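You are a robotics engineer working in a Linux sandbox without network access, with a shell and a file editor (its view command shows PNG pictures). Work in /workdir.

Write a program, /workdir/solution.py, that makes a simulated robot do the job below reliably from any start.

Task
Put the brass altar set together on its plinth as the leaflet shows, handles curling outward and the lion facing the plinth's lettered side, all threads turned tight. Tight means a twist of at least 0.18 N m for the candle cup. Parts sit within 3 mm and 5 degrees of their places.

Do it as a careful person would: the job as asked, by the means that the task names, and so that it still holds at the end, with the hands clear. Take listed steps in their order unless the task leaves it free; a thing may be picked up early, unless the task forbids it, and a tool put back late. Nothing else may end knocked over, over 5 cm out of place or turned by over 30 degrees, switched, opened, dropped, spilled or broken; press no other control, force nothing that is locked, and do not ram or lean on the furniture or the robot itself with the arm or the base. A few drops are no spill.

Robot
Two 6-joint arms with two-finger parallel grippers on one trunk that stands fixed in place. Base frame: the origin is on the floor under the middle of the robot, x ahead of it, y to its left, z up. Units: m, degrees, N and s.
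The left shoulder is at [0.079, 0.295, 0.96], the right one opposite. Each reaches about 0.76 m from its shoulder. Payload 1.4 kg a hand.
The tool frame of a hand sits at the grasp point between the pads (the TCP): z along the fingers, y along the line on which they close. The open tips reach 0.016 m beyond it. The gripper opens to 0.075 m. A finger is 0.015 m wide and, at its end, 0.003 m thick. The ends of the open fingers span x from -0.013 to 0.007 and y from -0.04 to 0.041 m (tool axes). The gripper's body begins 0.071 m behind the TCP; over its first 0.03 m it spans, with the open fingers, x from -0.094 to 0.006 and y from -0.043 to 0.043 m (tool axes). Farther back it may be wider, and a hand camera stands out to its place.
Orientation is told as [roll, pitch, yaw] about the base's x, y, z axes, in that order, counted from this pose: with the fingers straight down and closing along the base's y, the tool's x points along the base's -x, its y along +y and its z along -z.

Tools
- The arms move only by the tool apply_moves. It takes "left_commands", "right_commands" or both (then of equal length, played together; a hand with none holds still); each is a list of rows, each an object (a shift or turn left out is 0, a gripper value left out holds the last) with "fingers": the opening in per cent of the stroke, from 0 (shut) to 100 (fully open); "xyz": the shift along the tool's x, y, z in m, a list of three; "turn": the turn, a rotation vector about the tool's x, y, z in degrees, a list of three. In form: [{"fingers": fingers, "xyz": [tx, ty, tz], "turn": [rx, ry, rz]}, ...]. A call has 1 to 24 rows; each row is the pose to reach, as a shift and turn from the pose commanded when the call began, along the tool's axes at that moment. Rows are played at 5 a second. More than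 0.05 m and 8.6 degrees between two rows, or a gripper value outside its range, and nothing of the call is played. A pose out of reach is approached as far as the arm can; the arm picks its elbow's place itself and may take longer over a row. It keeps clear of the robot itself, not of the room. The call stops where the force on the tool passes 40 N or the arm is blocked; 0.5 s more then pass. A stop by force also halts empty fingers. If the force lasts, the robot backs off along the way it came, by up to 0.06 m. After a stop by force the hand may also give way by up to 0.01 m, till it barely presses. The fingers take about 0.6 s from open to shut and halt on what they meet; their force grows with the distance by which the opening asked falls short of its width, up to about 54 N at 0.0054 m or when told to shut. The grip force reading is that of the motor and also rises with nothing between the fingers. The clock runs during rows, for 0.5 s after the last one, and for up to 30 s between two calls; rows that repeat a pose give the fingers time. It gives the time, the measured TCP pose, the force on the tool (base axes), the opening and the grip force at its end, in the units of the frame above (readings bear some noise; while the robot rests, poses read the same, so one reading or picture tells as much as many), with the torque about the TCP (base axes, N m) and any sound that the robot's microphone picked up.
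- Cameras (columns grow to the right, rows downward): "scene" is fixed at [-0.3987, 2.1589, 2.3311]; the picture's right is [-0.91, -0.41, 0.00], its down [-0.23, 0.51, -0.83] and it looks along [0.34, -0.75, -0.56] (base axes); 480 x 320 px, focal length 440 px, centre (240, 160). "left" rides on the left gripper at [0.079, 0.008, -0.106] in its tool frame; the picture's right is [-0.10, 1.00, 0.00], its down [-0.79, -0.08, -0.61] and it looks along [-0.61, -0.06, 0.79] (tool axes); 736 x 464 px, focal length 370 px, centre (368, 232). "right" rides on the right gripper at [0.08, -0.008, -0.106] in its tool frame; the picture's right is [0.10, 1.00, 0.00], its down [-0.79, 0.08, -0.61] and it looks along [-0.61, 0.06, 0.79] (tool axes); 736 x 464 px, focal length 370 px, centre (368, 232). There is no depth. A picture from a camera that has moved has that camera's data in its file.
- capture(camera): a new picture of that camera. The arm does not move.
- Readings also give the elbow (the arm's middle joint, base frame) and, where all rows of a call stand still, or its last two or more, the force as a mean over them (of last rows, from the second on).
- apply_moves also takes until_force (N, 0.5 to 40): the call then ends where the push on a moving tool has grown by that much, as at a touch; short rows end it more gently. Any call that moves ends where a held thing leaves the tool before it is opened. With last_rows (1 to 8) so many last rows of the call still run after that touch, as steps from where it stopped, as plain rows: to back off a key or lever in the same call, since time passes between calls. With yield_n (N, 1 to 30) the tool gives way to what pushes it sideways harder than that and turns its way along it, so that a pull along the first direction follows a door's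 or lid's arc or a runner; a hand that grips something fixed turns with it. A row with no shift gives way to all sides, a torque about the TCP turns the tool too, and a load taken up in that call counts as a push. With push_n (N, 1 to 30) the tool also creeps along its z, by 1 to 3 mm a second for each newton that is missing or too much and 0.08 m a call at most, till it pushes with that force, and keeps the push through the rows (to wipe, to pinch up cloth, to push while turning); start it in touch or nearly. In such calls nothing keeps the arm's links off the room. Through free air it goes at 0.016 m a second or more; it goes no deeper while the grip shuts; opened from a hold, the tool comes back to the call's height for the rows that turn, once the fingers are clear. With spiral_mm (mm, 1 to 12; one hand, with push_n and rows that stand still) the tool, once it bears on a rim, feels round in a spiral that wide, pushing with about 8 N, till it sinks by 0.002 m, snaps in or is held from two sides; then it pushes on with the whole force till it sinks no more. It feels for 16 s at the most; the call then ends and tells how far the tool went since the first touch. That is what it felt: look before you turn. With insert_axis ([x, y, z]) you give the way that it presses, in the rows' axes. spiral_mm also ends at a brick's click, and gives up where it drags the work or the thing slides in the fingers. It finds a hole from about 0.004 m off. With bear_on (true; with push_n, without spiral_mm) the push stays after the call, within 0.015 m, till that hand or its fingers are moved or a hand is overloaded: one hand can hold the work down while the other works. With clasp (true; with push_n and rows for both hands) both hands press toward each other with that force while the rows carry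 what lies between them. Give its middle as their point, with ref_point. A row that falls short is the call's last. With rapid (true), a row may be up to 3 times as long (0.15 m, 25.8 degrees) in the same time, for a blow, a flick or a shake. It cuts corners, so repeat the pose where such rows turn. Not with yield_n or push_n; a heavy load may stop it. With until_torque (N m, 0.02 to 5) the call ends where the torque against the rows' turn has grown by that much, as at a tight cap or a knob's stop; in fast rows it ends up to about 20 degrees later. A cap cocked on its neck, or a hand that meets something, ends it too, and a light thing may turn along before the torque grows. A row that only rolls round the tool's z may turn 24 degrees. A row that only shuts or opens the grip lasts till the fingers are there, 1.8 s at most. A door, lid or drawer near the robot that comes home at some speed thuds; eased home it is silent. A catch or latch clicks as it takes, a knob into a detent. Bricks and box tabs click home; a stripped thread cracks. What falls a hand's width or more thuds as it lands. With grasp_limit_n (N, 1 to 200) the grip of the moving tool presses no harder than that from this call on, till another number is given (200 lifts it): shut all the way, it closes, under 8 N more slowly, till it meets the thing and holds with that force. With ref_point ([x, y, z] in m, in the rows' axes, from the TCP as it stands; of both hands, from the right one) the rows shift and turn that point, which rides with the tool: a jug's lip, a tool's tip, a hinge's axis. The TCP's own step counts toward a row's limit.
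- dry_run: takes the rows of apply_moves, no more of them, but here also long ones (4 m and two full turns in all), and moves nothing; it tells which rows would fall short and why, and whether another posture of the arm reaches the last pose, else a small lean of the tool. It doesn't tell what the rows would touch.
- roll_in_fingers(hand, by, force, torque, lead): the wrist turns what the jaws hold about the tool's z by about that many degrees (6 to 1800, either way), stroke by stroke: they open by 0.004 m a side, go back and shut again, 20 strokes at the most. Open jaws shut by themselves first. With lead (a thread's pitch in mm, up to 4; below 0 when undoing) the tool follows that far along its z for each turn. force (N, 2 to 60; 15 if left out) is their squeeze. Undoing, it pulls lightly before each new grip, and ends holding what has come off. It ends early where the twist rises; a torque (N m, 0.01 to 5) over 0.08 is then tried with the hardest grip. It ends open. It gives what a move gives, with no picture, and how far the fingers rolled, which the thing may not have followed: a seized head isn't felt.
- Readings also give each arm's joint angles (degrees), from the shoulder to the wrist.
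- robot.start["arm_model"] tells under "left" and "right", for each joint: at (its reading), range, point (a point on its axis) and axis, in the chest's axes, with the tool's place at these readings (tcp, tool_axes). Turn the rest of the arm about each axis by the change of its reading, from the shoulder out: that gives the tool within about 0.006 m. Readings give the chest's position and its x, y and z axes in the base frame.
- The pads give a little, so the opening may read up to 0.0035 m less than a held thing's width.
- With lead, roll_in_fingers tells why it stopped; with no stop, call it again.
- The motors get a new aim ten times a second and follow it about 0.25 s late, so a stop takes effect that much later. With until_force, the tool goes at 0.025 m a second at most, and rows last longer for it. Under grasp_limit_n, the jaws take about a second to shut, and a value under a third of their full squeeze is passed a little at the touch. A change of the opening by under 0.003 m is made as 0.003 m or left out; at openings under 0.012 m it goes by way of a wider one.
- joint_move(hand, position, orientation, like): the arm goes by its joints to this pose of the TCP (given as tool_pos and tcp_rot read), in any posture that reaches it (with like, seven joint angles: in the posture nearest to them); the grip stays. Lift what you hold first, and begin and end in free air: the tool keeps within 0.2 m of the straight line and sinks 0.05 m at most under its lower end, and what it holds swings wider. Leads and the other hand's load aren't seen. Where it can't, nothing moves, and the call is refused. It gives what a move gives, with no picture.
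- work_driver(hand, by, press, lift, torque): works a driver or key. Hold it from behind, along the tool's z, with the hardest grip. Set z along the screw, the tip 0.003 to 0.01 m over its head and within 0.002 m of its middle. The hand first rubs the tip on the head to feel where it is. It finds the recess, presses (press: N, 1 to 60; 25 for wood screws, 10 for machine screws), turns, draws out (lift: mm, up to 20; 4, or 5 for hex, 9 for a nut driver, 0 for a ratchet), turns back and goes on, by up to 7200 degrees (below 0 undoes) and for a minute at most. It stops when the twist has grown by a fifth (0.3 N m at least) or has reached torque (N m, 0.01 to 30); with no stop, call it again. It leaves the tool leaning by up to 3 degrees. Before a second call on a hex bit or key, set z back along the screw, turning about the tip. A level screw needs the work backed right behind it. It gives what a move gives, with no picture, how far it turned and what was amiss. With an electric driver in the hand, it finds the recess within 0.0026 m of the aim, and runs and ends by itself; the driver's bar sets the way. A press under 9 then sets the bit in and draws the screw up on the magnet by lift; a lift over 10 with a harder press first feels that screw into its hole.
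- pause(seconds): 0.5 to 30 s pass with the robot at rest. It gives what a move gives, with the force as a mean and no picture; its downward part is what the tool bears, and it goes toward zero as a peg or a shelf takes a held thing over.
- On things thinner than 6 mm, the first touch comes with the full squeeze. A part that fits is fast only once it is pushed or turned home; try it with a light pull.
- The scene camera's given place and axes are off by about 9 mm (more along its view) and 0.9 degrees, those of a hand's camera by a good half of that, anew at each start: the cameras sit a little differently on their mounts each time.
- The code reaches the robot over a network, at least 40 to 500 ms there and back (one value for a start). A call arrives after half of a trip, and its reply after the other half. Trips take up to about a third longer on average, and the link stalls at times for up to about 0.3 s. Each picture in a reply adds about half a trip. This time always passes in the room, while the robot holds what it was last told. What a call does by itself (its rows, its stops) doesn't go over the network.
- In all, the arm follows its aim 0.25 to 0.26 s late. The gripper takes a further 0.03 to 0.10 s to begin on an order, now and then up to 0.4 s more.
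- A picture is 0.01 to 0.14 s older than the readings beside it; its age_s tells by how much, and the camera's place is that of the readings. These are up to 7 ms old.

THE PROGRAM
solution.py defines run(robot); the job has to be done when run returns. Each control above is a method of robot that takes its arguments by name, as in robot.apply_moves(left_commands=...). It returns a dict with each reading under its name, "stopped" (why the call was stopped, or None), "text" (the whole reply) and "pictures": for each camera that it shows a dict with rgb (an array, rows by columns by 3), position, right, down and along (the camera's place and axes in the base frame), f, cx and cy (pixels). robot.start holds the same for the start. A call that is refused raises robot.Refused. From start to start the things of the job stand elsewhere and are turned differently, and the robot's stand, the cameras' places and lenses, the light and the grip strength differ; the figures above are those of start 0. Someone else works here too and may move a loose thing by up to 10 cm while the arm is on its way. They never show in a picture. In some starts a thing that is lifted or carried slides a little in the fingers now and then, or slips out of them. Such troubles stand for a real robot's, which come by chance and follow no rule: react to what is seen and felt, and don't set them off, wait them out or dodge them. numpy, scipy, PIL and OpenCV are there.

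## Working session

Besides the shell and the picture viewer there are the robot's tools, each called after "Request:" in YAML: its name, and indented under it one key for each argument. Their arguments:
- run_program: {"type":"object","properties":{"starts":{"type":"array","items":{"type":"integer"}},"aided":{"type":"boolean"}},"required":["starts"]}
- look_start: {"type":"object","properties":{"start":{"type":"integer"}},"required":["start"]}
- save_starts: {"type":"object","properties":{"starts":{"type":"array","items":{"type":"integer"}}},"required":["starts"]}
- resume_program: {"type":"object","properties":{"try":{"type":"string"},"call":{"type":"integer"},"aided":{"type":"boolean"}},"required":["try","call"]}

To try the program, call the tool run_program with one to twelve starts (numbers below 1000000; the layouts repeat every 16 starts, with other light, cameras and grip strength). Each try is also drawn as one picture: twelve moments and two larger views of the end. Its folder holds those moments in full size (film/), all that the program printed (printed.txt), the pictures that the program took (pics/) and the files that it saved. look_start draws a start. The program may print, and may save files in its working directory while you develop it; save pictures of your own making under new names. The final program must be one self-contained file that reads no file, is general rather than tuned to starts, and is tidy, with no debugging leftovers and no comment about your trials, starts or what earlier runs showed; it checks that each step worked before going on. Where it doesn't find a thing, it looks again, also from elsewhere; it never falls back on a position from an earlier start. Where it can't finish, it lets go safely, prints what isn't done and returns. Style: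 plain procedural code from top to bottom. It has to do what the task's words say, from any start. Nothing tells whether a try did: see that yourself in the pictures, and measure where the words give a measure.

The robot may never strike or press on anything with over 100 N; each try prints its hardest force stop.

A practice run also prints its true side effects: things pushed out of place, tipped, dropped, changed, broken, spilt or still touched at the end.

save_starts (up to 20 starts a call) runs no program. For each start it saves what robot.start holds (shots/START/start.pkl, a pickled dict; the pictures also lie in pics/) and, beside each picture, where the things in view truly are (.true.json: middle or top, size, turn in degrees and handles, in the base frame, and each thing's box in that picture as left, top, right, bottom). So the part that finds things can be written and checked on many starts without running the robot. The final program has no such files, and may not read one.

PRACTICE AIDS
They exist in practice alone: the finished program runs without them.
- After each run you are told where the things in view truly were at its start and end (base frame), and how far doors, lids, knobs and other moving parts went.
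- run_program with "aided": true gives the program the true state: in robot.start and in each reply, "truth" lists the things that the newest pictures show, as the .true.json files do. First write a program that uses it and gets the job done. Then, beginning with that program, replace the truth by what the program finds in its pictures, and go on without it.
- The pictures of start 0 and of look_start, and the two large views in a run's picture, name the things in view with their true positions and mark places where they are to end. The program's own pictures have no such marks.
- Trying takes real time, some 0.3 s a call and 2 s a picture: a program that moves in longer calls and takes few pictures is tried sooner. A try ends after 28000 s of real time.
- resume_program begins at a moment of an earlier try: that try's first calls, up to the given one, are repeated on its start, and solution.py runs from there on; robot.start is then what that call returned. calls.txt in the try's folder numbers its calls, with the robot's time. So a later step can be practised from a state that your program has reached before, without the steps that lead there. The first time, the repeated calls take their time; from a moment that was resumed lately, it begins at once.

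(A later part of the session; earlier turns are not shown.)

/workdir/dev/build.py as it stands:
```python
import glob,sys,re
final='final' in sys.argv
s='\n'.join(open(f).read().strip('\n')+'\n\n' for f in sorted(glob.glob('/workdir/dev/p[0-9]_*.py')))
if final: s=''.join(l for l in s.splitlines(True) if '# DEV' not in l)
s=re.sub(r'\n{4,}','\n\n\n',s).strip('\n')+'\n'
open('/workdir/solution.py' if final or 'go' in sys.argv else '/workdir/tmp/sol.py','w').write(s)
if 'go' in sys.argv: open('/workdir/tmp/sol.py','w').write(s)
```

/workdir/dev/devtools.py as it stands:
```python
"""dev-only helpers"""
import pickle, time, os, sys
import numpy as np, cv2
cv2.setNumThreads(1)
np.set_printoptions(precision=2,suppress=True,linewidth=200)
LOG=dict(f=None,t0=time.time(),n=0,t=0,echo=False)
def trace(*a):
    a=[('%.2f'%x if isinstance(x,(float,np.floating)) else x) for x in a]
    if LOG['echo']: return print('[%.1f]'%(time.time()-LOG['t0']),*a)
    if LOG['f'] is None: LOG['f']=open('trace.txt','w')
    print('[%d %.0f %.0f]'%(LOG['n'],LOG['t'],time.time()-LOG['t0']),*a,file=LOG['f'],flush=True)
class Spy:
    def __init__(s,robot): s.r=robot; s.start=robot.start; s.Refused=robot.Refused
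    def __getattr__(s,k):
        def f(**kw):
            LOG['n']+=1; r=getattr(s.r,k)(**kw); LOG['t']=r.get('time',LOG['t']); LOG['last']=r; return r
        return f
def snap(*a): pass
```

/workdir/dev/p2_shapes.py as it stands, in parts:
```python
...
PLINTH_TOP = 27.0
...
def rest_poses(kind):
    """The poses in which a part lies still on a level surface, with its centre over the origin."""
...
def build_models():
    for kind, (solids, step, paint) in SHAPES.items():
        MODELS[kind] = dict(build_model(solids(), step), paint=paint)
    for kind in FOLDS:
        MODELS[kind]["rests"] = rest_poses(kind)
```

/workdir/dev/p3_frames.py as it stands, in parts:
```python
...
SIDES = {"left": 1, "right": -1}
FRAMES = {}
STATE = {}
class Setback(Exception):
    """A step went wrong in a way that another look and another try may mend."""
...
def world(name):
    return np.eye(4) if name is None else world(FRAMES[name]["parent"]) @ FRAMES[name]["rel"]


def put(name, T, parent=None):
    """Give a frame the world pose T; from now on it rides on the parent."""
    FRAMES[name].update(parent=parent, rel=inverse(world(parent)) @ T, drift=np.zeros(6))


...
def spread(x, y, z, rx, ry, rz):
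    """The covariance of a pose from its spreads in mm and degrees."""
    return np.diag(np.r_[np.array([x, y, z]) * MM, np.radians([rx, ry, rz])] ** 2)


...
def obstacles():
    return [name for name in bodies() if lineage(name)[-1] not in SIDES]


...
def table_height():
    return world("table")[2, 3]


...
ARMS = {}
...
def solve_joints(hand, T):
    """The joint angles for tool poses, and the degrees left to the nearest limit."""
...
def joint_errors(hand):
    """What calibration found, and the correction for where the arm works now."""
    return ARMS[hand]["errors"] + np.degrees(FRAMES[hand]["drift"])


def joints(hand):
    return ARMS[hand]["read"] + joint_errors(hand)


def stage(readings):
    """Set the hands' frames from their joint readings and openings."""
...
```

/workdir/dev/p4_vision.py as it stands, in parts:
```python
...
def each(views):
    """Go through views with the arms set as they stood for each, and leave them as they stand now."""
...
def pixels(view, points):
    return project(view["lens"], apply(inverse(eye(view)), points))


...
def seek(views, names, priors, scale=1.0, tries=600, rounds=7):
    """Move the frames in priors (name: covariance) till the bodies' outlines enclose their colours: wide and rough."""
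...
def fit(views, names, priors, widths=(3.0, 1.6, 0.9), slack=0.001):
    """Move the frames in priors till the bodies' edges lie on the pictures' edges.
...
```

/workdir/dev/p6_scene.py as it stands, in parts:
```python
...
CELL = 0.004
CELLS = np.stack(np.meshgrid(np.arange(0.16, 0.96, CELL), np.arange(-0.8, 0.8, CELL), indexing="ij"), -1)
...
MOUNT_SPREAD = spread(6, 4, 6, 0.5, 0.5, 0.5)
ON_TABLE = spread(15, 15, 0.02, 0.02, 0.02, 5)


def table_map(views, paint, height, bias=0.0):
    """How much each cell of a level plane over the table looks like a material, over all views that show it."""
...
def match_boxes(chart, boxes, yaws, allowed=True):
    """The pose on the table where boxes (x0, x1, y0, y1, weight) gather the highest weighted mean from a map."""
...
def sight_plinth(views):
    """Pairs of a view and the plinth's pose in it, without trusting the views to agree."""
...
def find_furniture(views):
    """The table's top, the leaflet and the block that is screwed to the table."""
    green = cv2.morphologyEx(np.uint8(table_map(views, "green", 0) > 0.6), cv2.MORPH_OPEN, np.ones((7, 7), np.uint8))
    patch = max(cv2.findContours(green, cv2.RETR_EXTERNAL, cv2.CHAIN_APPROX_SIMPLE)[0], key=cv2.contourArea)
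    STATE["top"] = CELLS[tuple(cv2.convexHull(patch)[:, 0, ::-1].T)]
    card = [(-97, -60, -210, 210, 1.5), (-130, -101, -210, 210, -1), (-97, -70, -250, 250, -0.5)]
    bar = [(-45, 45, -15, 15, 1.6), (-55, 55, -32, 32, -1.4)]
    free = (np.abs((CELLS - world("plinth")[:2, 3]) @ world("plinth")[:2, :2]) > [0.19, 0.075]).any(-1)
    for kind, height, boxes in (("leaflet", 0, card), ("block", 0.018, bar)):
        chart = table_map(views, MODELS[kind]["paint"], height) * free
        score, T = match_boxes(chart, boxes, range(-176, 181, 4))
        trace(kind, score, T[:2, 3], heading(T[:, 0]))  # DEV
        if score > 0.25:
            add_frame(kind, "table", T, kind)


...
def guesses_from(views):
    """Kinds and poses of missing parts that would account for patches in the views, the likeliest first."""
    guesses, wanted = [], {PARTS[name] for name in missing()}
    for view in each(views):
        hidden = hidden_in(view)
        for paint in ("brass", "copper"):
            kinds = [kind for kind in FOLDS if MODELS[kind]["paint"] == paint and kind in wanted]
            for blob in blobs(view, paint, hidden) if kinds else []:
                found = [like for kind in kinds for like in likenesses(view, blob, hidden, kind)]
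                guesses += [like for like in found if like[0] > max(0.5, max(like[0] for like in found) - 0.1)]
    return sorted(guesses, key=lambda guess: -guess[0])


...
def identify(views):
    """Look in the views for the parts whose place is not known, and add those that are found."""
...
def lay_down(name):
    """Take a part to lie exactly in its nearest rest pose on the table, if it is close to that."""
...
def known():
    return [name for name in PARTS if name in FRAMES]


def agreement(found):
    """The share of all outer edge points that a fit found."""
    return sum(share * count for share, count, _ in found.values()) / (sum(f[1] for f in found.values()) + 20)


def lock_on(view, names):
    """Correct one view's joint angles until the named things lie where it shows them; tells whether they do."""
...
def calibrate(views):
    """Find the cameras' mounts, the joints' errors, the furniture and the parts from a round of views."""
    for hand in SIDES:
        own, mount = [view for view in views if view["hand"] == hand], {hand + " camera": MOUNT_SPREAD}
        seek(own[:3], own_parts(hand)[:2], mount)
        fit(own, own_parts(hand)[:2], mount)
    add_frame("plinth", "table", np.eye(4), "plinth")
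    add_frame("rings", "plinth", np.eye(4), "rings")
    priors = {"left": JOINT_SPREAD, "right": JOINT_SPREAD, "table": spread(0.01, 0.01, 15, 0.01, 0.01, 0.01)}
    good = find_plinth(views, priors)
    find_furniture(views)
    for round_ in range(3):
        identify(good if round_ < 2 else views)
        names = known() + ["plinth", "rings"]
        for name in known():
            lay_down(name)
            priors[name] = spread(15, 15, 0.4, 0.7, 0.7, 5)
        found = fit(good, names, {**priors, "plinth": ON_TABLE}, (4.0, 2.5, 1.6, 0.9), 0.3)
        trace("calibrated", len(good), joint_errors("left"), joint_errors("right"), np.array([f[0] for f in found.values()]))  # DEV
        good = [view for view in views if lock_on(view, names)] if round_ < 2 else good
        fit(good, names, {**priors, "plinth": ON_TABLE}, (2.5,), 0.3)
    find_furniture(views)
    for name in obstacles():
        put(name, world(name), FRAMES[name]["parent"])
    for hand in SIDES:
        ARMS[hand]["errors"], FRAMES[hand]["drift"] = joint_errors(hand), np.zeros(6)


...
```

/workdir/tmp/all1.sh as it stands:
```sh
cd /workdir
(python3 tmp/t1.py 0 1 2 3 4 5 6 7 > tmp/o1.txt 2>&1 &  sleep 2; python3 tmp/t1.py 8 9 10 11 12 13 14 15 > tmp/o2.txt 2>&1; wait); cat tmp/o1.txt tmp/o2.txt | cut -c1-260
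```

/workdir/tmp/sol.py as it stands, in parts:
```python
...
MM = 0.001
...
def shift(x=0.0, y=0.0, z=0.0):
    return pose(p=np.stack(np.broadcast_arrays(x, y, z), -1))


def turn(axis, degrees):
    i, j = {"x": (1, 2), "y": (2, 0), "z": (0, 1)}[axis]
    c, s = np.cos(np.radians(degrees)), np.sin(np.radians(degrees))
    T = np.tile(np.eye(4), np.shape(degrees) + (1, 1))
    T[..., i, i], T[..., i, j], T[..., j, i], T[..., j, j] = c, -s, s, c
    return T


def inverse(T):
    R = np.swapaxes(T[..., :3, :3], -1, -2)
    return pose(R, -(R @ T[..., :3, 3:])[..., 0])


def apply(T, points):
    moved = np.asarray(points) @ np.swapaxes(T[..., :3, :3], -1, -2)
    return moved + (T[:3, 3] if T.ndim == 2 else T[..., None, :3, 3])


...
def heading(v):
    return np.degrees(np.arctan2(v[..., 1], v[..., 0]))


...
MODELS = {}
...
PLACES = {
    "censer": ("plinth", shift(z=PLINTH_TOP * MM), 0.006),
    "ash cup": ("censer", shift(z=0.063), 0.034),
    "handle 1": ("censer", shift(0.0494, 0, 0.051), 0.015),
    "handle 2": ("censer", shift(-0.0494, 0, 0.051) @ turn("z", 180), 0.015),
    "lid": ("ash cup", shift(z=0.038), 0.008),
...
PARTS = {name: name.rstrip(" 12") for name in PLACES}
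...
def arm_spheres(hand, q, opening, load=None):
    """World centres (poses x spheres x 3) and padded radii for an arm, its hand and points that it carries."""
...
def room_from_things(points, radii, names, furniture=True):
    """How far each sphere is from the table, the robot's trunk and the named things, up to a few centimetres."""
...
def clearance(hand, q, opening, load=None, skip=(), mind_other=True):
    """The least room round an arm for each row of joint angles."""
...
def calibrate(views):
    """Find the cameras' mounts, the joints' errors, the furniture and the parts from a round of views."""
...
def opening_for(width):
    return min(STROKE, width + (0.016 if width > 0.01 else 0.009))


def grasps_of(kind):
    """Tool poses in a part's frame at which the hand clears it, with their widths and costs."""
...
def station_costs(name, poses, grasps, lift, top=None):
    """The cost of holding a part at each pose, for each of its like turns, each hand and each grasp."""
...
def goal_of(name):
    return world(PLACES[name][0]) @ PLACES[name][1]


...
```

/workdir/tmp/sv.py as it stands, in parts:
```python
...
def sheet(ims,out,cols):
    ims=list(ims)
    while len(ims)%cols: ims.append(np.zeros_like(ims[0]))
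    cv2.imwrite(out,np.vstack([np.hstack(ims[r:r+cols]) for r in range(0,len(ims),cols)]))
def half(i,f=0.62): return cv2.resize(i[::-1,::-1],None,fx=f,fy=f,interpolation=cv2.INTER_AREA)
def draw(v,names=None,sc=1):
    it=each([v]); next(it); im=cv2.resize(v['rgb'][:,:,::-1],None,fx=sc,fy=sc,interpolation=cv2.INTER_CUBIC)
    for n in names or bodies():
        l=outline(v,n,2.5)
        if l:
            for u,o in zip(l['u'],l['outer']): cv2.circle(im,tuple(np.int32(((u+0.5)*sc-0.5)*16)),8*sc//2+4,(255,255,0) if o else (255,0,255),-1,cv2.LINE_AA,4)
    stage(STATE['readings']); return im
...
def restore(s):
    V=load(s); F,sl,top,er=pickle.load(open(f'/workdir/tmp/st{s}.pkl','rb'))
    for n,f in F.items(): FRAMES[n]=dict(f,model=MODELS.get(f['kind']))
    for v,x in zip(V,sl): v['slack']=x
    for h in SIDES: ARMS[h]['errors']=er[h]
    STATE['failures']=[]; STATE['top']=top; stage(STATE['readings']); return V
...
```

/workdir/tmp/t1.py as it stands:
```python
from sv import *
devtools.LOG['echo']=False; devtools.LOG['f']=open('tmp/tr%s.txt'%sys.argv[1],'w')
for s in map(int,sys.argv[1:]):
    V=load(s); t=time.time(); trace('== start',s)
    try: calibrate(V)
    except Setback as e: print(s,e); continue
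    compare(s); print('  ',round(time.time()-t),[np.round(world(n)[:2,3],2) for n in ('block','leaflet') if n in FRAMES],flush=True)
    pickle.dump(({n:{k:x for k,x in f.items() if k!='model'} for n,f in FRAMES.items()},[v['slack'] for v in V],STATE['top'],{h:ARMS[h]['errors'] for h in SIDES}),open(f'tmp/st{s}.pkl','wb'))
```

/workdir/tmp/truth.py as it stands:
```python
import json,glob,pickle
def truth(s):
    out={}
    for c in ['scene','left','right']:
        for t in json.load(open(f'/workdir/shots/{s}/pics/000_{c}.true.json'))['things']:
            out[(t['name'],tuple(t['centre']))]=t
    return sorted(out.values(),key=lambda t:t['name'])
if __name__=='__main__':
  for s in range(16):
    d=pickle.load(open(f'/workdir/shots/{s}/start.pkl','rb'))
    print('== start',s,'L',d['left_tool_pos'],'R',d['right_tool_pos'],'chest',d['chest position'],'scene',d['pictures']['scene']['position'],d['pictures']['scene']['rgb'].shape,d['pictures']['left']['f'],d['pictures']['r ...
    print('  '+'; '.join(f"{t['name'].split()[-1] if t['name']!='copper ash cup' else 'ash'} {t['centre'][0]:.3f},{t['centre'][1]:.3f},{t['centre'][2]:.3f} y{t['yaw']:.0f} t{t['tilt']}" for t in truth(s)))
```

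```bash
cd /workdir; grep -h "plinth\|== start" tmp/tr0.txt | cut -c1-150; sed -n '/^def sight_plinth/,/^def find_furniture/p' dev/p6_scene.py | head -60
```

```text
[0 0 3] == start 0
[0 0 5] plinth 6 [0.28 0.05] [   0.66 1481.      0.6     0.17  569.      0.28]
[0 0 6] == start 1
[0 0 9] plinth 7 [0.67 0.01] [   0.64 1597.      0.73    0.7   723.      0.68]
[0 0 44] == start 2
[0 0 47] plinth 6 [0.3  0.04] [   0.75 1560.      0.65    0.14  690.      0.21]
[0 0 47] == start 3
[0 0 50] plinth 8 [0.58 0.01] [   0.62 1726.      0.73    0.63  837.      0.58]
[0 0 85] == start 4
[0 0 88] plinth 9 [0.33 0.04] [   0.57 2081.      0.54    0.21  881.      0.27]
[0 0 88] == start 5
[0 0 91] plinth 8 [0.35 0.03] [   0.75 1810.      0.56    0.15  646.      0.21]
[0 0 91] == start 6
[0 0 94] plinth 7 [0.35 0.03] [   0.64 1666.      0.57    0.2   617.      0.27]
[0 0 94] == start 7
[0 0 97] plinth 5 [0.26 0.04] [   0.66 1172.      0.54    0.18  454.      0.25]
def sight_plinth(views):
    """Pairs of a view and the plinth's pose in it, without trusting the views to agree."""
    boxes = [(-175, 175, -55, 55, 1.3), (-195, 195, -75, 75, -0.6)]
    rough, sightings = match_boxes(table_map(views, "wood", PLINTH_TOP * MM), boxes, range(-180, 0, 4))[1], []
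    priors, near = {"plinth": spread(8, 8, 14, 2, 2, 2)}, np.linalg.norm(CELLS - rough[:2, 3], axis=2) < 0.07
    for view in views:
        chart = table_map([view], "wood", PLINTH_TOP * MM, 0.35)
        T = match_boxes(chart, boxes[:1], heading(rough[:, 0]) + np.arange(-10, 11, 2), near)[1]
        put("plinth", world("table") @ T, "table")
        for scale in (1, 0.3):
            seek([view], ["plinth"], priors, scale)
        share, count, _ = fit([view], ["plinth"], priors)["plinth"]
        if share > 0.55 and count > 140:
            sightings.append((view, world("plinth")))
    return sightings, world("table") @ rough


def find_plinth(views, priors):
    """Find the plinth and tell its lettered side by the rings; the frames in priors are corrected along.

    Returns the views that show it well."""
    good, priors = [], {**priors, "plinth": ON_TABLE * 4}
    for hand in SIDES:
        sightings, rough = sight_plinth([view for view in views if view["hand"] == hand])
        T = T if good else rough
        for view, seen in sightings:
            for _ in each([view]):
                view["slack"] += np.radians(solve_joints(hand, T @ inverse(seen) @ world(hand))[0] - joints(hand))
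            good.append(view)
    if not good:
        raise Setback("the plinth is not to be seen")
    put("plinth", T, "table")
    for slack in (2.0, 1.0, 0.5):
        fit(good, ["plinth"], priors, (4.0, 2.5), slack)
    T, shares = world("plinth"), []
    for yaw in (0, 180):
        put("plinth", T @ turn("z", yaw), "table")
        shares.append(fit(good, ["rings"], {"plinth": ON_TABLE / 100}, (2.0,), 0.5)["rings"][0])
    put("plinth", T @ turn("z", 180 * np.argmax(shares)), "table")
    found = fit(good, ["plinth", "rings"], priors, (3.0, 1.6, 0.9), 0.3)
    trace("plinth", len(good), np.array(shares), np.array(list(found.values())).ravel())  # DEV
    if min(found["plinth"][0], found["rings"][0]) < 0.35:
        raise Setback("the plinth is not clearly seen")
    return good


def find_furniture(views):
```

```bash
cd /workdir; cat > tmp/t3.py <<'E'
from sv import *
ims=[]
for s in (12,9):
    V=restore(s)
    v=V[2]; 
    im=draw(v,['plinth','rings'],3); raw=cv2.resize(v['rgb'][:,:,::-1],None,fx=3,fy=3,interpolation=cv2.INTER_CUBIC)
    for _ in each([v]): u=pixels(v,apply(world('plinth'),MODELS['plinth']['hull']))*3
    x0,y0=np.maximum(u.min(0)-20,0).astype(int); 
    ims+=[cv2.resize(i[y0:y0+400,x0:x0+1200][::-1,::-1],(1200,400)) for i in (im,)]
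    P=v['paints']['wood']; P=cv2.cvtColor(cv2.resize(P,None,fx=3,fy=3),cv2.COLOR_GRAY2BGR)
    if s==12: ims+=[cv2.resize(i[y0:y0+400,x0:x0+1200][::-1,::-1],(1200,400)) for i in (raw,)]
sheet(ims,'tmp/m2.png',1)
E
python3 tmp/t3.py
```

```text
(no output)
```

View /workdir/tmp/m2.png

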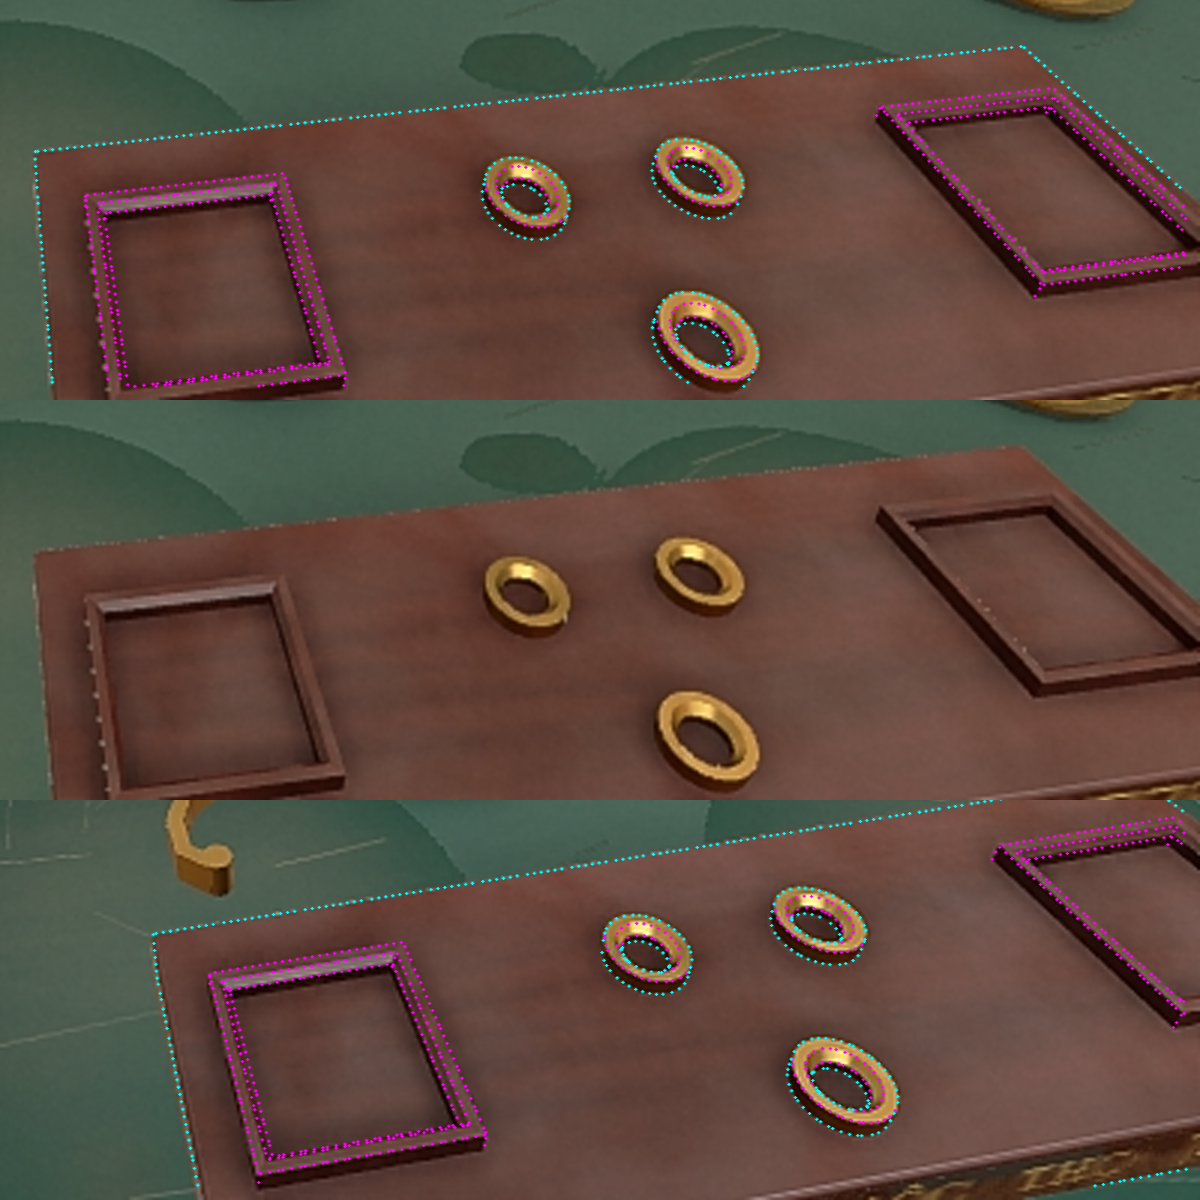

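```bash
cd /workdir; python3 - <<'E'
p='dev/p2_shapes.py'; s=open(p).read()
s=s.replace('''        MODELS[kind]["rests"] = rest_poses(kind)''','''        MODELS[kind]["rests"] = rest_poses(kind)
    unshaded = MODELS["plinth"]["p"][:, 2] > 0.02
    MODELS["plinth"].update({key: MODELS["plinth"][key][unshaded] for key in ("p", "piece", "n1", "n2", "crease")})''')
open(p,'w').write(s)
p='dev/p6_scene.py'; s=open(p).read()
a=s.index('def sight_plinth(views):'); b=s.index('def find_furniture(views):')
s=s[:a]+'''def sight_plinth(views):
    """Pairs of a view and the plinth's pose in it, without trusting the views to agree.

    The rings tell the lettered side from the back."""
    boxes = [(-175, 175, -55, 55, 1.3), (-195, 195, -75, 75, -0.6)]
    rough, sightings = match_boxes(table_map(views, "wood", PLINTH_TOP * MM), boxes, range(-180, 0, 4))[1], ([], [])
    priors, near = {"plinth": spread(8, 8, 14, 2, 2, 2)}, np.linalg.norm(CELLS - rough[:2, 3], axis=2) < 0.07
    for view in views:
        chart = table_map([view], "wood", PLINTH_TOP * MM, 0.35)
        T = match_boxes(chart, boxes[:1], heading(rough[:, 0]) + np.arange(-10, 11, 2), near)[1]
        for k in (0, 1):
            put("plinth", world("table") @ T @ turn("z", 180 * k), "table")
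            for scale in (1, 0.3):
                seek([view], PLINTH, priors, scale)
            found = fit([view], PLINTH, priors)
            trace("  sight", view["hand"], k, np.array(list(found.values())).ravel())  # DEV
            if all(share > 0.6 and count > 30 for share, count, _ in found.values()):
                sightings[k].append((view, world("plinth")))
    return max(sightings, key=len)


def find_plinth(views, priors):
    """Find the plinth; the frames in priors are corrected along. Returns the views that show it well."""
    sightings = [pair for hand in SIDES for pair in sight_plinth([view for view in views if view["hand"] == hand])]
    good, priors = [view for view, _ in sightings], {**priors, "plinth": ON_TABLE * 4}
    if len({view["hand"] for view in good}) < 2:
        raise Setback("the plinth is not seen by both hands")
    seen = np.mean([T for _, T in sightings], 0)
    put("plinth", shift(*seen[:2, 3], table_height()) @ turn("z", heading(seen[:, 0])), "table")
    for view, (_, seen) in zip(each(good), sightings):
        hand = view["hand"]
        view["slack"] = np.radians(solve_joints(hand, world("plinth") @ inverse(seen) @ world(hand))[0] - joints(hand))
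    stage(STATE["readings"])
    for slack in (2.0, 1.0, 0.5, 0.3):
        found = fit(good, PLINTH, priors, (2.5, 1.6), slack)
    trace("plinth", len(good), np.array(list(found.values())).ravel())  # DEV
    if agreement(found) < 0.5:
        raise Setback("the views of the plinth do not agree")
    return good


'''+s[b:]
s=s.replace('''ON_TABLE = spread(15, 15, 0.02, 0.02, 0.02, 5)
''','''ON_TABLE = spread(15, 15, 0.02, 0.02, 0.02, 5)
PLINTH = ["plinth", "rings"]
''').replace('known() + ["plinth", "rings"]','known() + PLINTH')
open(p,'w').write(s)
E
bash tmp/all1.sh;  grep -h "\] plinth" tmp/tr0.txt tmp/tr8.txt | cut -c8-100;  grep -h "calibrated" tmp/tr0.txt tmp/tr8.txt | awk 'NR%3==0' | cut -c20-200
```

```text
0 plinth off [-2. 17. -3.] censer -1,3,1 1 | candlestick 2 3,-1,-0 1 | candle cup 1 0,1,-0 3   32 [array([0.4, 0.2]), array([0.92, 0.28])]
1 plinth off [21. -9.  5.] candlestick 1 3,-1,-0 0 | candlestick 2 3,-0,-0 0   31 [array([0.42, 0.24]), array([0.87, 0.26])]
2 plinth off [-14.  24.  -5.] censer MISSING | ash cup MISSING | handle 2 MISSING | lid MISSING | candlestick 1 5,1,-0 1 | drip pan 1 3,-1,-0 0 | drip pan 2 3,-1,0 0 | candle cup 2 MISSING   25 [array([0.39, 0.06]), array([0.87, 0.14])]
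3 plinth off [ 4.  4. -1.]    38 [array([0.36, 0.2 ]), array([0.87, 0.21])]
4 plinth off [ 3. -6. -5.] handle 1 3,-2,0 1 | candlestick 1 5,-1,-0 1 | candlestick 2 3,-0,0 1 | drip pan 2 4,1,-0 0   43 [array([0.36, 0.14]), array([0.88, 0.02])]
5 plinth off [ 1.  5. -5.] ash cup -3,1,-0 0 | candlestick 2 3,1,-0 1 | drip pan 1 5,-4,0 0 | drip pan 2 5,-2,0 0 | candle cup 1 6,-1,-0 2 | candle cup 2 3,1,-1 4   40 [array([0.4 , 0.15]), array([0.9 , 0.12])]
6 plinth off [ 2. -8. -7.] candlestick 2 3,-1,-0 0 | candle cup 2 1,-1,-0 54   35 [array([0.41, 0.19]), array([0.92, 0.08])]
7 the plinth is not seen by both hands
8 plinth off [-7. 10. -3.] handle 1 -1,-0,-2 5 | candlestick 1 3,1,-0 1 | candlestick 2 3,-0,-0 0 | candle cup 2 -0,1,-1 3   30 [array([0.3 , 0.25]), array([0.8 , 0.26])]
9 plinth off [ 1. -1. -4.] candlestick 1 3,-2,-0 1 | drip pan 2 3,-3,-0 0   42 [array([0.35, 0.1 ]), array([0.86, 0.09])]
10 plinth off [ -5. -11.  -4.]    36 [array([0.35, 0.19]), array([0.73, 0.24])]
11 plinth off [-6.  8. -3.] censer 3,2,0 1 | candlestick 2 40,-144,-1 37   33 [array([0.35, 0.2 ]), array([0.83, 0.19])]
12 plinth off [  1. -12.  -4.]    39 [array([0.31, 0.14]), array([0.8 , 0.08])]
13 plinth off [ 13. -19.  -3.] censer MISSING | ash cup MISSING | lid MISSING   33 [array([0.42, 0.14]), array([ 0.89, -0.02])]
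14 plinth off [ 9. -0. -2.] censer 0,3,0 1   41 [array([0.36, 0.24]), array([0.86, 0.21])]
15 plinth off [-4.  6. -5.] censer 3,-1,1 1 | lid 3,2,1 0 | candlestick 1 -2,-3,-1 1   44 [array([0.35, 0.15]), array([0.77, 0.04])]
 plinth 7 [  0.97 825.     0.93   0.86 735.     0.8 ]
] plinth 7 [  0.99 826.     0.92   0.8  899.     0.77]
] plinth 6 [  0.98 771.     0.91   0.91 691.     0.79]
] plinth 8 [   0.99 1041.      0.92    0.83  906.      0.76]
6] plinth 9 [   0.99 1079.      0.92    0.84  881.      0.74]
8] plinth 8 [   0.99 1007.      0.92    0.82  896.      0.74]
8] plinth 6 [  0.99 817.     0.91   0.9  658.     0.8 ]
 plinth 7 [  0.98 922.     0.94   0.92 854.     0.8 ]
] plinth 8 [   0.99 1004.      0.97    0.96  974.      0.82]
] plinth 7 [  0.99 885.     0.94   0.84 908.     0.76]
6] plinth 7 [  0.99 908.     0.94   0.92 901.     0.81]
0] plinth 8 [   1.   1089.      0.92    0.86  810.      0.76]
8] plinth 7 [  0.96 807.     0.84   0.77 770.     0.73]
2] plinth 8 [  0.98 990.     0.94   0.89 965.     0.79]
4] plinth 8 [  0.99 994.     0.91   0.89 857.     0.78]
 12 [-1.23  0.31  0.52  2.05  1.2  -2.03] [ 1.51  0.16 -0.03 -1.82 -0.43 -0.29] [0.95 0.95 0.96 0.95 0.93 0.95 0.96 0.93 0.88 0.97 0.95 0.97 0.83]
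 12 [ 1.21 -0.01 -2.5  -2.33  1.2   2.  ] [-1.68 -0.35 -1.73 -0.45 -0.69  2.24] [0.93 0.96 0.81 0.91 0.92 0.93 0.94 0.9  0.91 0.94 0.88 0.99 0.8 ]
 12 [-4.12  0.02  2.26  5.89 -1.    0.63] [ 2.85 -0.35  0.86 -1.11 -0.73  2.05] [0.97 0.93 0.9  0.95 0.9  0.96 0.98 0.9 ]
d 12 [-0.57 -0.15 -0.32  0.18  0.69  4.75] [-0.26  0.16 -1.02  0.27 -0.04  6.37] [0.95 0.94 0.96 0.96 0.91 0.95 0.93 0.95 0.88 0.99 0.94 1.   0.86]
d 12 [ 0.94  0.43  0.28 -1.11  0.14 -0.1 ] [-1.19  0.35  0.22  1.23 -0.66 -1.68] [0.95 0.97 0.97 0.95 0.95 0.94 0.94 0.97 0.97 0.99 0.97 0.99 0.83]
d 12 [ 0.46  0.    0.36 -0.02  2.26 -1.65] [ 1.24  0.26  0.21 -0.87  1.97  4.52] [0.94 0.93 0.97 0.93 0.93 0.9  0.86 0.96 0.94 0.94 0.97 0.99 0.84]
d 12 [ 1.71  0.28  0.56 -1.04  1.21 -2.2 ] [-0.41  0.17  0.88  1.67  1.74  0.43] [0.93 0.98 0.97 0.94 0.96 0.95 0.93 0.86 0.85 0.96 0.91 0.99 0.85]
 12 [-1.01  0.05  1.02  1.97  0.55 -0.89] [ 1.79 -0.18  0.15 -0.88  0.94 -0.28] [0.96 0.95 0.95 0.93 0.96 0.93 0.94 0.99 0.97 0.99 0.99 0.99 0.91]
 12 [ 1.71 -0.2   1.01 -1.11  3.27 -0.01] [ 0.79  0.4   0.49  0.62  2.47 -0.35] [0.96 0.96 0.97 0.97 0.94 0.96 0.97 0.99 0.97 0.99 0.97 0.99 0.96]
d 12 [-0.33  0.17  0.25  0.77 -4.33  0.75] [-1.15 -0.71  1.63  2.89  1.37  0.41] [0.93 0.98 0.95 0.9  0.94 0.94 0.95 0.95 0.93 0.99 0.98 1.   0.85]
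d 12 [-0.87 -0.17  0.85  1.88  1.23  4.7 ] [ 1.22 -0.08 -0.05 -0.28  0.95  0.94] [0.94 0.96 0.97 0.94 0.93 0.95 0.93 0.99 0.9  0.99 0.95 1.   0.91]
d 12 [ 1.07  0.16 -0.08 -1.36 -2.01 -1.62] [-1.88 -0.05  1.01  2.42  0.66  4.83] [0.95 0.98 0.98 0.97 0.95 0.94 0.95 0.99 0.98 0.99 0.95 1.   0.88]
d 12 [ 3.39  0.75 -0.85 -4.68  1.34 -2.33] [-2.54  0.64  0.05  1.38  0.04  0.85] [0.96 0.96 0.93 0.87 0.97 0.96 0.99 0.99 0.99 0.74]
d 11 [ 0.69  0.19 -0.09 -1.71  0.4  -4.39] [ 0.3   0.37 -0.44 -0.88  1.17 -0.79] [0.95 0.94 0.98 0.96 0.95 0.95 0.93 0.98 0.96 0.98 0.98 0.98 0.9 ]
d 12 [-0.74  0.24  0.87  0.96 -1.19 -3.04] [ 0.46  0.13  0.53  0.12  0.28 -0.33] [0.9  0.98 0.97 0.96 0.94 0.96 0.94 0.98 0.97 0.98 0.98 1.   0.88]
```

```bash
cd /workdir; sed -n '/== start 7/,$p' tmp/tr0.txt | cut -c10-100 | head -30; cat > tmp/t3.py <<'E'
from sv import *
ims=[]
for s in (2,13):
    V=restore(s); print(STATE['top'].min(0),STATE['top'].max(0))
    ims.append(np.uint8(255*table_map(V,'green',0))[::-1,::-1])
    ims.append(half(V[1]['paints']['green'],0.431)[:200,:400]); ims[-1]=cv2.resize(ims[-1],(400,200))
sheet(ims,'tmp/m2.png',2)
E
python3 tmp/t3.py
```

```text
 == start 7
   sight left 0 [ 0.94 46.    0.69  0.22 82.    0.24]
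   sight left 1 [ 0.93 43.    0.5   0.   72.    0.  ]
   sight left 0 [ 0.94 76.    0.87  0.69 74.    0.76]
   sight left 1 [ 0.95 72.    0.66  0.02 79.    0.03]
   sight left 0 [  0.97 151.     0.89   0.68 108.     0.66]
   sight left 1 [  0.97 152.     0.89   0.   108.     0.  ]
   sight left 0 [ 0.62  5.    0.91  0.69 23.    0.7 ]
   sight left 1 [ 0.12 48.    0.3   0.33 61.    0.38]
   sight left 0 [ 0.92 49.    0.88  0.64 96.    0.64]
   sight left 1 [ 0.44 38.    0.63  0.37 64.    0.41]
   sight left 0 [  0.97 155.     0.88   0.82 116.     0.76]
   sight left 1 [  0.97 154.     0.88   0.   119.     0.  ]
   sight right 0 [ 0.84 46.    0.77  0.82 30.    0.73]
   sight right 1 [ 0.94 46.    0.73  0.   39.    0.  ]
   sight right 0 [ 0.91 29.    0.74  0.    0.    0.  ]
   sight right 1 [ 0.91 29.    0.74  0.    0.    0.  ]
   sight right 0 [  0.93 126.     0.71   0.54 111.     0.61]
   sight right 1 [  0.93 120.     0.49   0.07  82.     0.1 ]
   sight right 0 [0. 0. 0. 0. 0. 0.]
   sight right 1 [0. 0. 0. 0. 0. 0.]
   sight right 0 [ 0.84 22.    0.8   0.63 40.    0.63]
   sight right 1 [ 0.66 26.    0.8   0.21 53.    0.24]
   sight right 0 [  0.91 101.     0.78   0.6  112.     0.59]
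   sight right 1 [  0.76  91.     0.73   0.07 107.     0.07]
[ 0.28 -0.8 ] [0.96 0.8 ]
[ 0.32 -0.72] [0.96 0.3 ]
```

View /workdir/tmp/m2.png

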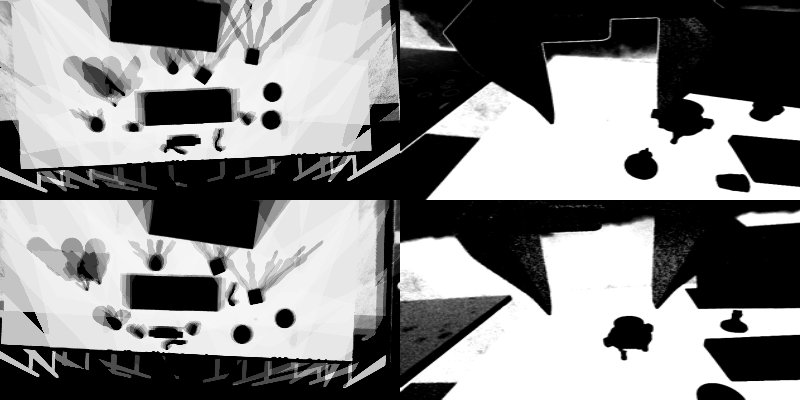

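```bash
cd /workdir; python3 - <<'E'
p='dev/p6_scene.py'; s=open(p).read()
s=s.replace('''    patch = max(cv2.findContours(green, cv2.RETR_EXTERNAL, cv2.CHAIN_APPROX_SIMPLE)[0], key=cv2.contourArea)
    STATE["top"] = CELLS[tuple(cv2.convexHull(patch)[:, 0, ::-1].T)]''','''    patches = cv2.findContours(green, cv2.RETR_EXTERNAL, cv2.CHAIN_APPROX_SIMPLE)[0]
    rim = np.vstack([patch for patch in patches if cv2.contourArea(patch) * CELL ** 2 > 0.02])
    STATE["top"] = CELLS[tuple(cv2.convexHull(rim)[:, 0, ::-1].T)]''')
s=s.replace('''            if all(share > 0.6 and count > 30 for share, count, _ in found.values()):''','''            if found["plinth"][0] > 0.75 and found["rings"][0] > 0.45 and min(f[1] for f in found.values()) > 28:''')
s=s.replace('''max(0.5, max(like[0] for like in found) - 0.1)]''','''max(0.45, max(like[0] for like in found) - 0.12)]''')
open(p,'w').write(s)
E
(python3 tmp/t1.py 2 7 > tmp/o1.txt 2>&1 &  sleep 2; python3 tmp/t1.py 13 6 > tmp/o2.txt 2>&1; wait); cat tmp/o1.txt tmp/o2.txt | cut -c1-260; grep "try candle cup" tmp/tr13.txt | tail -12
```

```text
2 plinth off [-13.  24.  -6.] lid -4,2,0 0 | candlestick 1 5,1,-0 1 | drip pan 1 3,-1,-0 0 | drip pan 2 3,-1,0 0 | candle cup 2 -3,1,-0 2   37 [array([0.39, 0.06]), array([0.87, 0.15])]
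7 plinth off [-14.  -8.  -9.] candlestick 1 3,-1,-0 0 | candlestick 2 3,-2,-0 1 | drip pan 2 2,-4,0 0   34 [array([0.34, 0.09]), array([0.88, 0.02])]
13 plinth off [ 15. -19.  -5.] ash cup 6,-2,-2 79   36 [array([0.42, 0.13]), array([ 0.89, -0.02])]
6 plinth off [ 2. -8. -7.] candlestick 2 3,-1,-0 0 | candle cup 2 1,-1,-0 54   34 [array([0.41, 0.19]), array([0.92, 0.08])]
[0 0 12]   try candle cup 0.85 79.27 [0.44 0.02] 0.97 153 0.92
[0 0 12]   try candle cup 0.85 79.27 [0.4  0.22] 0.97 106 0.86
[0 0 12]   try candle cup 0.83 79.27 [0.67 0.16] 0.47 227 0.48
[0 0 16]   try candle cup 0.70 79.27 [ 0.65 -0.06] 0.47 194 0.53
[0 0 16]   try candle cup 0.62 79.27 [0.45 0.31] 0.34 62 0.27
[0 0 47]   try candle cup 0.88 79.27 [0.48 0.27] 0.97 216 0.89
[0 0 48]   try candle cup 0.84 79.27 [0.46 0.16] 0.96 138 0.88
[0 0 48]   try candle cup 0.82 79.27 [ 0.52 -0.29] 0.48 184 0.46
[0 0 48]   try candle cup 0.74 180.00 [0.44 0.17] 0.58 139 0.53
[0 0 48]   try candle cup 0.73 79.27 [ 0.59 -0.23] 0.47 206 0.53
[0 0 50]   try candle cup 0.64 79.27 [0.6  0.41] 0.44 142 0.43
```

```bash
cd /workdir; python3 - <<'E'
p='dev/p6_scene.py'; s=open(p).read()
a=s.index('    for round_ in range(3):'); b=s.index('    find_furniture(views)\n    for name in obstacles():')
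s=s[:a]+'''    for last in (False, False, True):
        identify(views if last else good)
        for name in known():
            lay_down(name)
        free = {**priors, "plinth": ON_TABLE, **{name: spread(15, 15, 0.4, 0.7, 0.7, 5) for name in known()}}
        fit(good, known() + PLINTH, free, (4.0, 2.5, 1.6), 0.3)
        good = good if last else [view for view in views if lock_on(view, known() + PLINTH)]
        found = fit(good, known() + PLINTH, free, (1.6, 0.9), 0.3)
        trace("calibrated", len(good), joint_errors("left"), joint_errors("right"), np.array([f[0] for f in found.values()]))  # DEV
        for name in known():
            if not last and (found[name][0] < 0.85 or found[name][1] < 60):
                del FRAMES[name]
'''+s[b:]
open(p,'w').write(s)
E
bash tmp/all1.sh; grep -h "calibrated" tmp/tr0.txt tmp/tr8.txt | awk 'NR%3==0' | sed 's/.*\] \[//'; cat data/../runs/008*/calls.txt 2>/dev/null | head -5
```

```text
0 plinth off [-4. 17. -2.]    31 [array([0.4, 0.2]), array([0.91, 0.28])]
1 plinth off [20. -9.  8.]    35 [array([0.42, 0.24]), array([0.87, 0.27])]
2 plinth off [-15.  27.  -2.] censer -3,1,1 0 | lid -3,1,0 1 | candlestick 1 3,2,-0 1 | drip pan 2 3,-0,-0 1 | candle cup 2 -3,-0,-0 1   37 [array([0.39, 0.06]), array([0.87, 0.15])]
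3 plinth off [4. 2. 3.]    38 [array([0.36, 0.2 ]), array([0.87, 0.21])]
4 plinth off [ 2. -8. -3.] candlestick 1 3,-1,-0 0 | drip pan 2 3,0,-0 1   41 [array([0.36, 0.14]), array([0.88, 0.01])]
5 plinth off [ 1.  6. -2.] ash cup -3,-0,0 0 | lid -3,-1,0 1 | drip pan 1 3,-2,0 1 | drip pan 2 3,-1,-0 1 | candle cup 1 4,0,-0 1   47 [array([0.4 , 0.15]), array([0.9 , 0.12])]
6 plinth off [  1. -10.  -3.] candle cup 2 0,-1,-0 53   34 [array([0.4 , 0.19]), array([0.92, 0.08])]
7 plinth off [-16.  -8.  -6.]    34 [array([0.34, 0.09]), array([0.87, 0.02])]
8 plinth off [-8.  9. -1.] handle 1 -1,-1,-2 4   36 [array([0.3 , 0.25]), array([0.8 , 0.26])]
9 plinth off [-0. -2. -3.]    48 [array([0.35, 0.1 ]), array([0.86, 0.09])]
10 plinth off [ -6. -13.  -1.]    36 [array([0.35, 0.18]), array([0.73, 0.24])]
11 plinth off [-7.  7. -0.] candlestick 2 39,-143,-0 37   30 [array([0.35, 0.2 ]), array([0.83, 0.18])]
12 plinth off [  1. -13.  -1.]    36 [array([0.31, 0.14]), array([0.8 , 0.08])]
13 plinth off [ 15. -22.  -3.]    36 [array([0.42, 0.13]), array([ 0.89, -0.02])]
14 plinth off [ 9. -2. -1.]    36 [array([0.36, 0.24]), array([0.86, 0.21])]
15 plinth off [-5.  3. -3.] lid 3,0,0 1 | candlestick 1 -3,-1,-1 1 | candlestick 2 -3,-1,-1 1 | drip pan 2 -3,0,-0 1   39 [array([0.35, 0.15]), array([0.77, 0.04])]
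0.94 0.95 0.96 0.95 0.93 0.94 0.96 0.93 0.88 0.97 0.94 0.97 0.82]
0.93 0.97 0.91 0.81 0.93 0.93 0.94 0.9  0.9  0.94 0.88 0.99 0.8 ]
0.95 0.87 0.97 0.93 0.95 0.94 0.9  0.95 0.9  0.97 0.98 0.98 0.9 ]
0.95 0.94 0.96 0.97 0.92 0.94 0.92 0.95 0.88 0.99 0.93 1.   0.86]
0.95 0.97 0.96 0.96 0.95 0.93 0.94 0.97 0.97 0.99 0.97 0.99 0.83]
0.94 0.94 0.96 0.94 0.93 0.89 0.87 0.96 0.94 0.95 0.97 0.99 0.84]
0.92 0.98 0.98 0.95 0.96 0.95 0.93 0.86 0.86 0.96 0.91 0.99 0.85]
0.91 0.94 0.94 0.97 0.92 0.93 0.91 0.97 0.95 0.99 0.97 0.98 0.71]
0.96 0.95 0.93 0.93 0.96 0.92 0.95 0.99 0.97 0.99 0.99 0.99 0.91]
0.97 0.96 0.97 0.97 0.95 0.95 0.97 0.99 0.97 0.99 0.97 0.99 0.96]
0.93 0.98 0.95 0.91 0.94 0.95 0.94 0.95 0.93 0.99 0.98 0.99 0.85]
0.93 0.97 0.97 0.95 0.93 0.94 0.94 0.99 0.9  0.98 0.95 0.99 0.92]
0.95 0.98 0.98 0.97 0.95 0.93 0.95 0.99 0.97 0.99 0.95 1.   0.87]
0.91 0.98 0.96 0.97 0.93 0.93 0.88 0.97 0.96 0.98 0.98 0.99 0.76]
0.95 0.94 0.97 0.96 0.94 0.95 0.94 0.99 0.96 0.98 0.98 0.98 0.89]
0.9  0.98 0.97 0.96 0.93 0.96 0.94 0.98 0.97 0.98 0.98 1.   0.88]
1 3.4 s apply_moves
2 4.2 s apply_moves
3 8.0 s apply_moves
4 10.0 s apply_moves
5 10.2 s capture
```

```bash
cd /workdir
cat > tmp/t3.py <<'E'
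from sv import *
V=restore(0)
for n in list(PARTS)[:2]: put(n,goal_of(n),PLACES[n][0])
for n in ('handle 1','handle 2'):
    g=grasps_of('handle'); goal=station_costs(n,goal_of(n)[None],g,0.035)[0,0].reshape(2,-1)
    st=station_costs(n,world(n)[None],g,0.025)[0,0].reshape(2,-1)
    print(n)
    for w in np.unique(g[1]):
        k=g[1]==w
        print('  w %.1f n %d'%(w*1e3,k.sum()),'goal',np.isfinite(goal[:,k]).sum(1),goal[:,k].min(1),'start',np.isfinite(st[:,k]).sum(1),st[:,k].min(1),'both',(goal+st)[:,k].min(1))
    k=np.nonzero(g[1]==0.0063)[0]
    if n=='handle 2':
      for i in k:
        if np.isfinite(goal[:,i]).any() or np.isfinite(st[:,i]).any(): print(g[0][i][:3,2],g[0][i][:3,0],g[0][i][:3,3]*1e3,goal[:,i],st[:,i])
E
python3 tmp/t3.py | head -70
```

```text
handle 1
  w 6.1 n 52 goal [0 1] [ inf 1.24] start [7 0] [0.33  inf] both [inf inf]
  w 6.3 n 43 goal [0 0] [inf inf] start [7 0] [0.29  inf] both [inf inf]
  w 7.2 n 143 goal [0 0] [inf inf] start [11  0] [0.32  inf] both [inf inf]
  w 11.2 n 196 goal [15 52] [0.78 0.7 ] start [27  0] [0.8 inf] both [inf inf]
  w 14.0 n 152 goal [2 1] [0.51 0.07] start [0 0] [inf inf] both [inf inf]
  w 15.0 n 61 goal [5 2] [0.29 0.31] start [0 0] [inf inf] both [inf inf]
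handle 2
  w 6.1 n 52 goal [0 0] [inf inf] start [7 0] [0.36  inf] both [inf inf]
  w 6.3 n 43 goal [0 0] [inf inf] start [6 0] [0.3 inf] both [inf inf]
  w 7.2 n 143 goal [0 0] [inf inf] start [7 0] [0.36  inf] both [inf inf]
  w 11.2 n 196 goal [10  8] [0.76 0.69] start [18  0] [0.82  inf] both [inf inf]
  w 14.0 n 152 goal [1 0] [1.2 inf] start [0 0] [inf inf] both [inf inf]
  w 15.0 n 61 goal [0 0] [inf inf] start [0 0] [inf inf] both [inf inf]
[-0.   -0.98 -0.17] [ 0.   -0.17  0.98] [-6.   11.82 58.08] [inf inf] [0.96  inf]
[-0.   -0.94 -0.34] [ 0.   -0.34  0.94] [-6.   11.28 60.1 ] [inf inf] [0.88  inf]
[-0.   -0.98 -0.17] [ 0.   -0.17  0.98] [-6.   14.48 54.49] [inf inf] [1.52  inf]
[-0.   -0.94 -0.34] [ 0.   -0.34  0.94] [-6.   14.52 57.03] [inf inf] [0.3 inf]
[-0.   -0.87 -0.5 ] [ 0.   -0.5   0.87] [-6.   14.12 59.54] [inf inf] [0.31  inf]
[-0.   -0.77 -0.64] [ 0.   -0.64  0.77] [-6.   13.3  61.93] [inf inf] [0.32  inf]
```

```bash
cd /workdir; cat > tmp/t3.py <<'E'
from sv import *
V=restore(0)
for n in list(PARTS)[:2]: put(n,goal_of(n),PLACES[n][0])
n='handle 2'; g=grasps_of('handle'); print(world('plinth'))
for i in np.nonzero((g[1]==0.0063)&(g[0][:,1,2]<-0.7)&(g[0][:,2,0]>0.5))[0]:
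    T=goal_of(n)@g[0][i]
    for h in SIDES:
        q,m=solve_joints(h,T); p,r=arm_spheres(h,q[None],opening_for(.0063))
        print(h,g[0][i][:3,2],q,'%.1f'%m,{b:round(1e3*room_from_things(p,r,[b],False).min(),1) for b in ('censer','ash cup')},1e3*clearance(h,q[None],opening_for(.0063),None,[n],False))
E
python3 tmp/t3.py | head -70
```

```text
[[ 0.05  1.    0.    0.57]
 [-1.    0.05 -0.    0.17]
 [-0.   -0.    1.    0.74]
 [ 0.    0.    0.    1.  ]]
left [-0.   -0.98 -0.17] [  16.13   52.55  131.51  -83.5   108.53 -176.61] -56.6 {'censer': np.float64(2.0), 'ash cup': np.float64(0.2)} [0.21]
right [-0.   -0.98 -0.17] [  56.7    98.92   13.76   -5.97  142.81 -166.55] -48.3 {'censer': np.float64(0.9), 'ash cup': np.float64(0.2)} [-23.9]
left [-0.   -0.94 -0.34] [  16.11   42.17  133.36  -64.49  107.63 -173.36] -53.3 {'censer': np.float64(2.7), 'ash cup': np.float64(0.2)} [0.18]
right [-0.   -0.94 -0.34] [  56.66   93.47   13.76   14.52  139.45 -154.81] -36.5 {'censer': np.float64(-0.5), 'ash cup': np.float64(-1.9)} [-9.49]
left [-0.   -0.87 -0.5 ] [  15.8    33.64  131.38  -43.68  105.95 -170.5 ] -50.5 {'censer': np.float64(2.1), 'ash cup': np.float64(0.3)} [0.28]
right [-0.   -0.87 -0.5 ] [  56.22   88.75   13.76   31.66  134.13 -145.93] -27.6 {'censer': np.float64(-3.2), 'ash cup': np.float64(-7.0)} [-6.99]
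left [-0. -1.  0.] [  16.13   63.12  127.15 -100.26  108.83  180.  ] -64.0 {'censer': np.float64(-0.9), 'ash cup': np.float64(1.4)} [-0.89]
right [-0. -1.  0.] [  56.69  104.57   13.76  -28.33  144.   -179.99] -61.7 {'censer': np.float64(-2.5), 'ash cup': np.float64(-3.5)} [-28.19]
left [-0.   -0.98 -0.17] [  16.4    52.15  132.72  -84.29  108.79 -176.56] -56.5 {'censer': np.float64(3.4), 'ash cup': np.float64(1.4)} [1.42]
right [-0.   -0.98 -0.17] [  57.08   96.36   18.85   -8.37  143.18 -166.37] -48.1 {'censer': np.float64(3.4), 'ash cup': np.float64(1.4)} [-19.05]
left [-0.   -0.94 -0.34] [  16.36   41.41  134.55  -64.9   107.87 -173.26] -53.2 {'censer': np.float64(3.1), 'ash cup': np.float64(1.4)} [1.44]
right [-0.   -0.94 -0.34] [  57.03   93.27   13.76   14.94  139.76 -154.52] -36.2 {'censer': np.float64(2.4), 'ash cup': np.float64(1.1)} [-8.84]
left [-0. -1.  0.] [  16.23   64.04  127.09 -101.12  108.93  180.  ] -64.0 {'censer': np.float64(-1.1), 'ash cup': np.float64(1.7)} [-1.08]
right [-0. -1.  0.] [  56.85  105.03   13.76  -28.78  144.15 -179.99] -61.7 {'censer': np.float64(-1.7), 'ash cup': np.float64(-3.1)} [-29.11]
left [-0.   -0.98 -0.17] [  16.54   52.93  133.02  -85.37  108.94 -176.53] -56.5 {'censer': np.float64(2.7), 'ash cup': np.float64(1.7)} [1.67]
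right [-0.   -0.98 -0.17] [  57.28   95.05   22.38  -10.5   143.38 -166.27] -48.0 {'censer': np.float64(2.7), 'ash cup': np.float64(1.7)} [-14.72]
left [-0.   -0.94 -0.34] [  16.54   41.92  135.19  -66.02  108.04 -173.19] -53.2 {'censer': np.float64(3.4), 'ash cup': np.float64(1.8)} [1.81]
right [-0.   -0.94 -0.34] [  57.28   93.6    13.76   14.77  139.97 -154.31] -36.0 {'censer': np.float64(3.1), 'ash cup': np.float64(1.3)} [-9.93]
left [-0.   -0.87 -0.5 ] [  16.23   32.73  133.34  -44.67  106.31 -170.27] -50.3 {'censer': np.float64(3.9), 'ash cup': np.float64(1.8)} [1.79]
right [-0.   -0.87 -0.5 ] [  56.84   88.69   13.76   32.13  134.57 -145.33] -27.0 {'censer': np.float64(-0.9), 'ash cup': np.float64(-5.1)} [-5.06]
left [-0.   -0.77 -0.64] [  15.64   26.85  127.83  -23.2   103.95 -167.97] -48.0 {'censer': np.float64(3.3), 'ash cup': np.float64(1.9)} [1.85]
right [-0.   -0.77 -0.64] [  55.98   84.66   13.76   46.11  127.88 -139.24] -20.9 {'censer': np.float64(-1.3), 'ash cup': np.float64(-5.2)} [-5.2]
```

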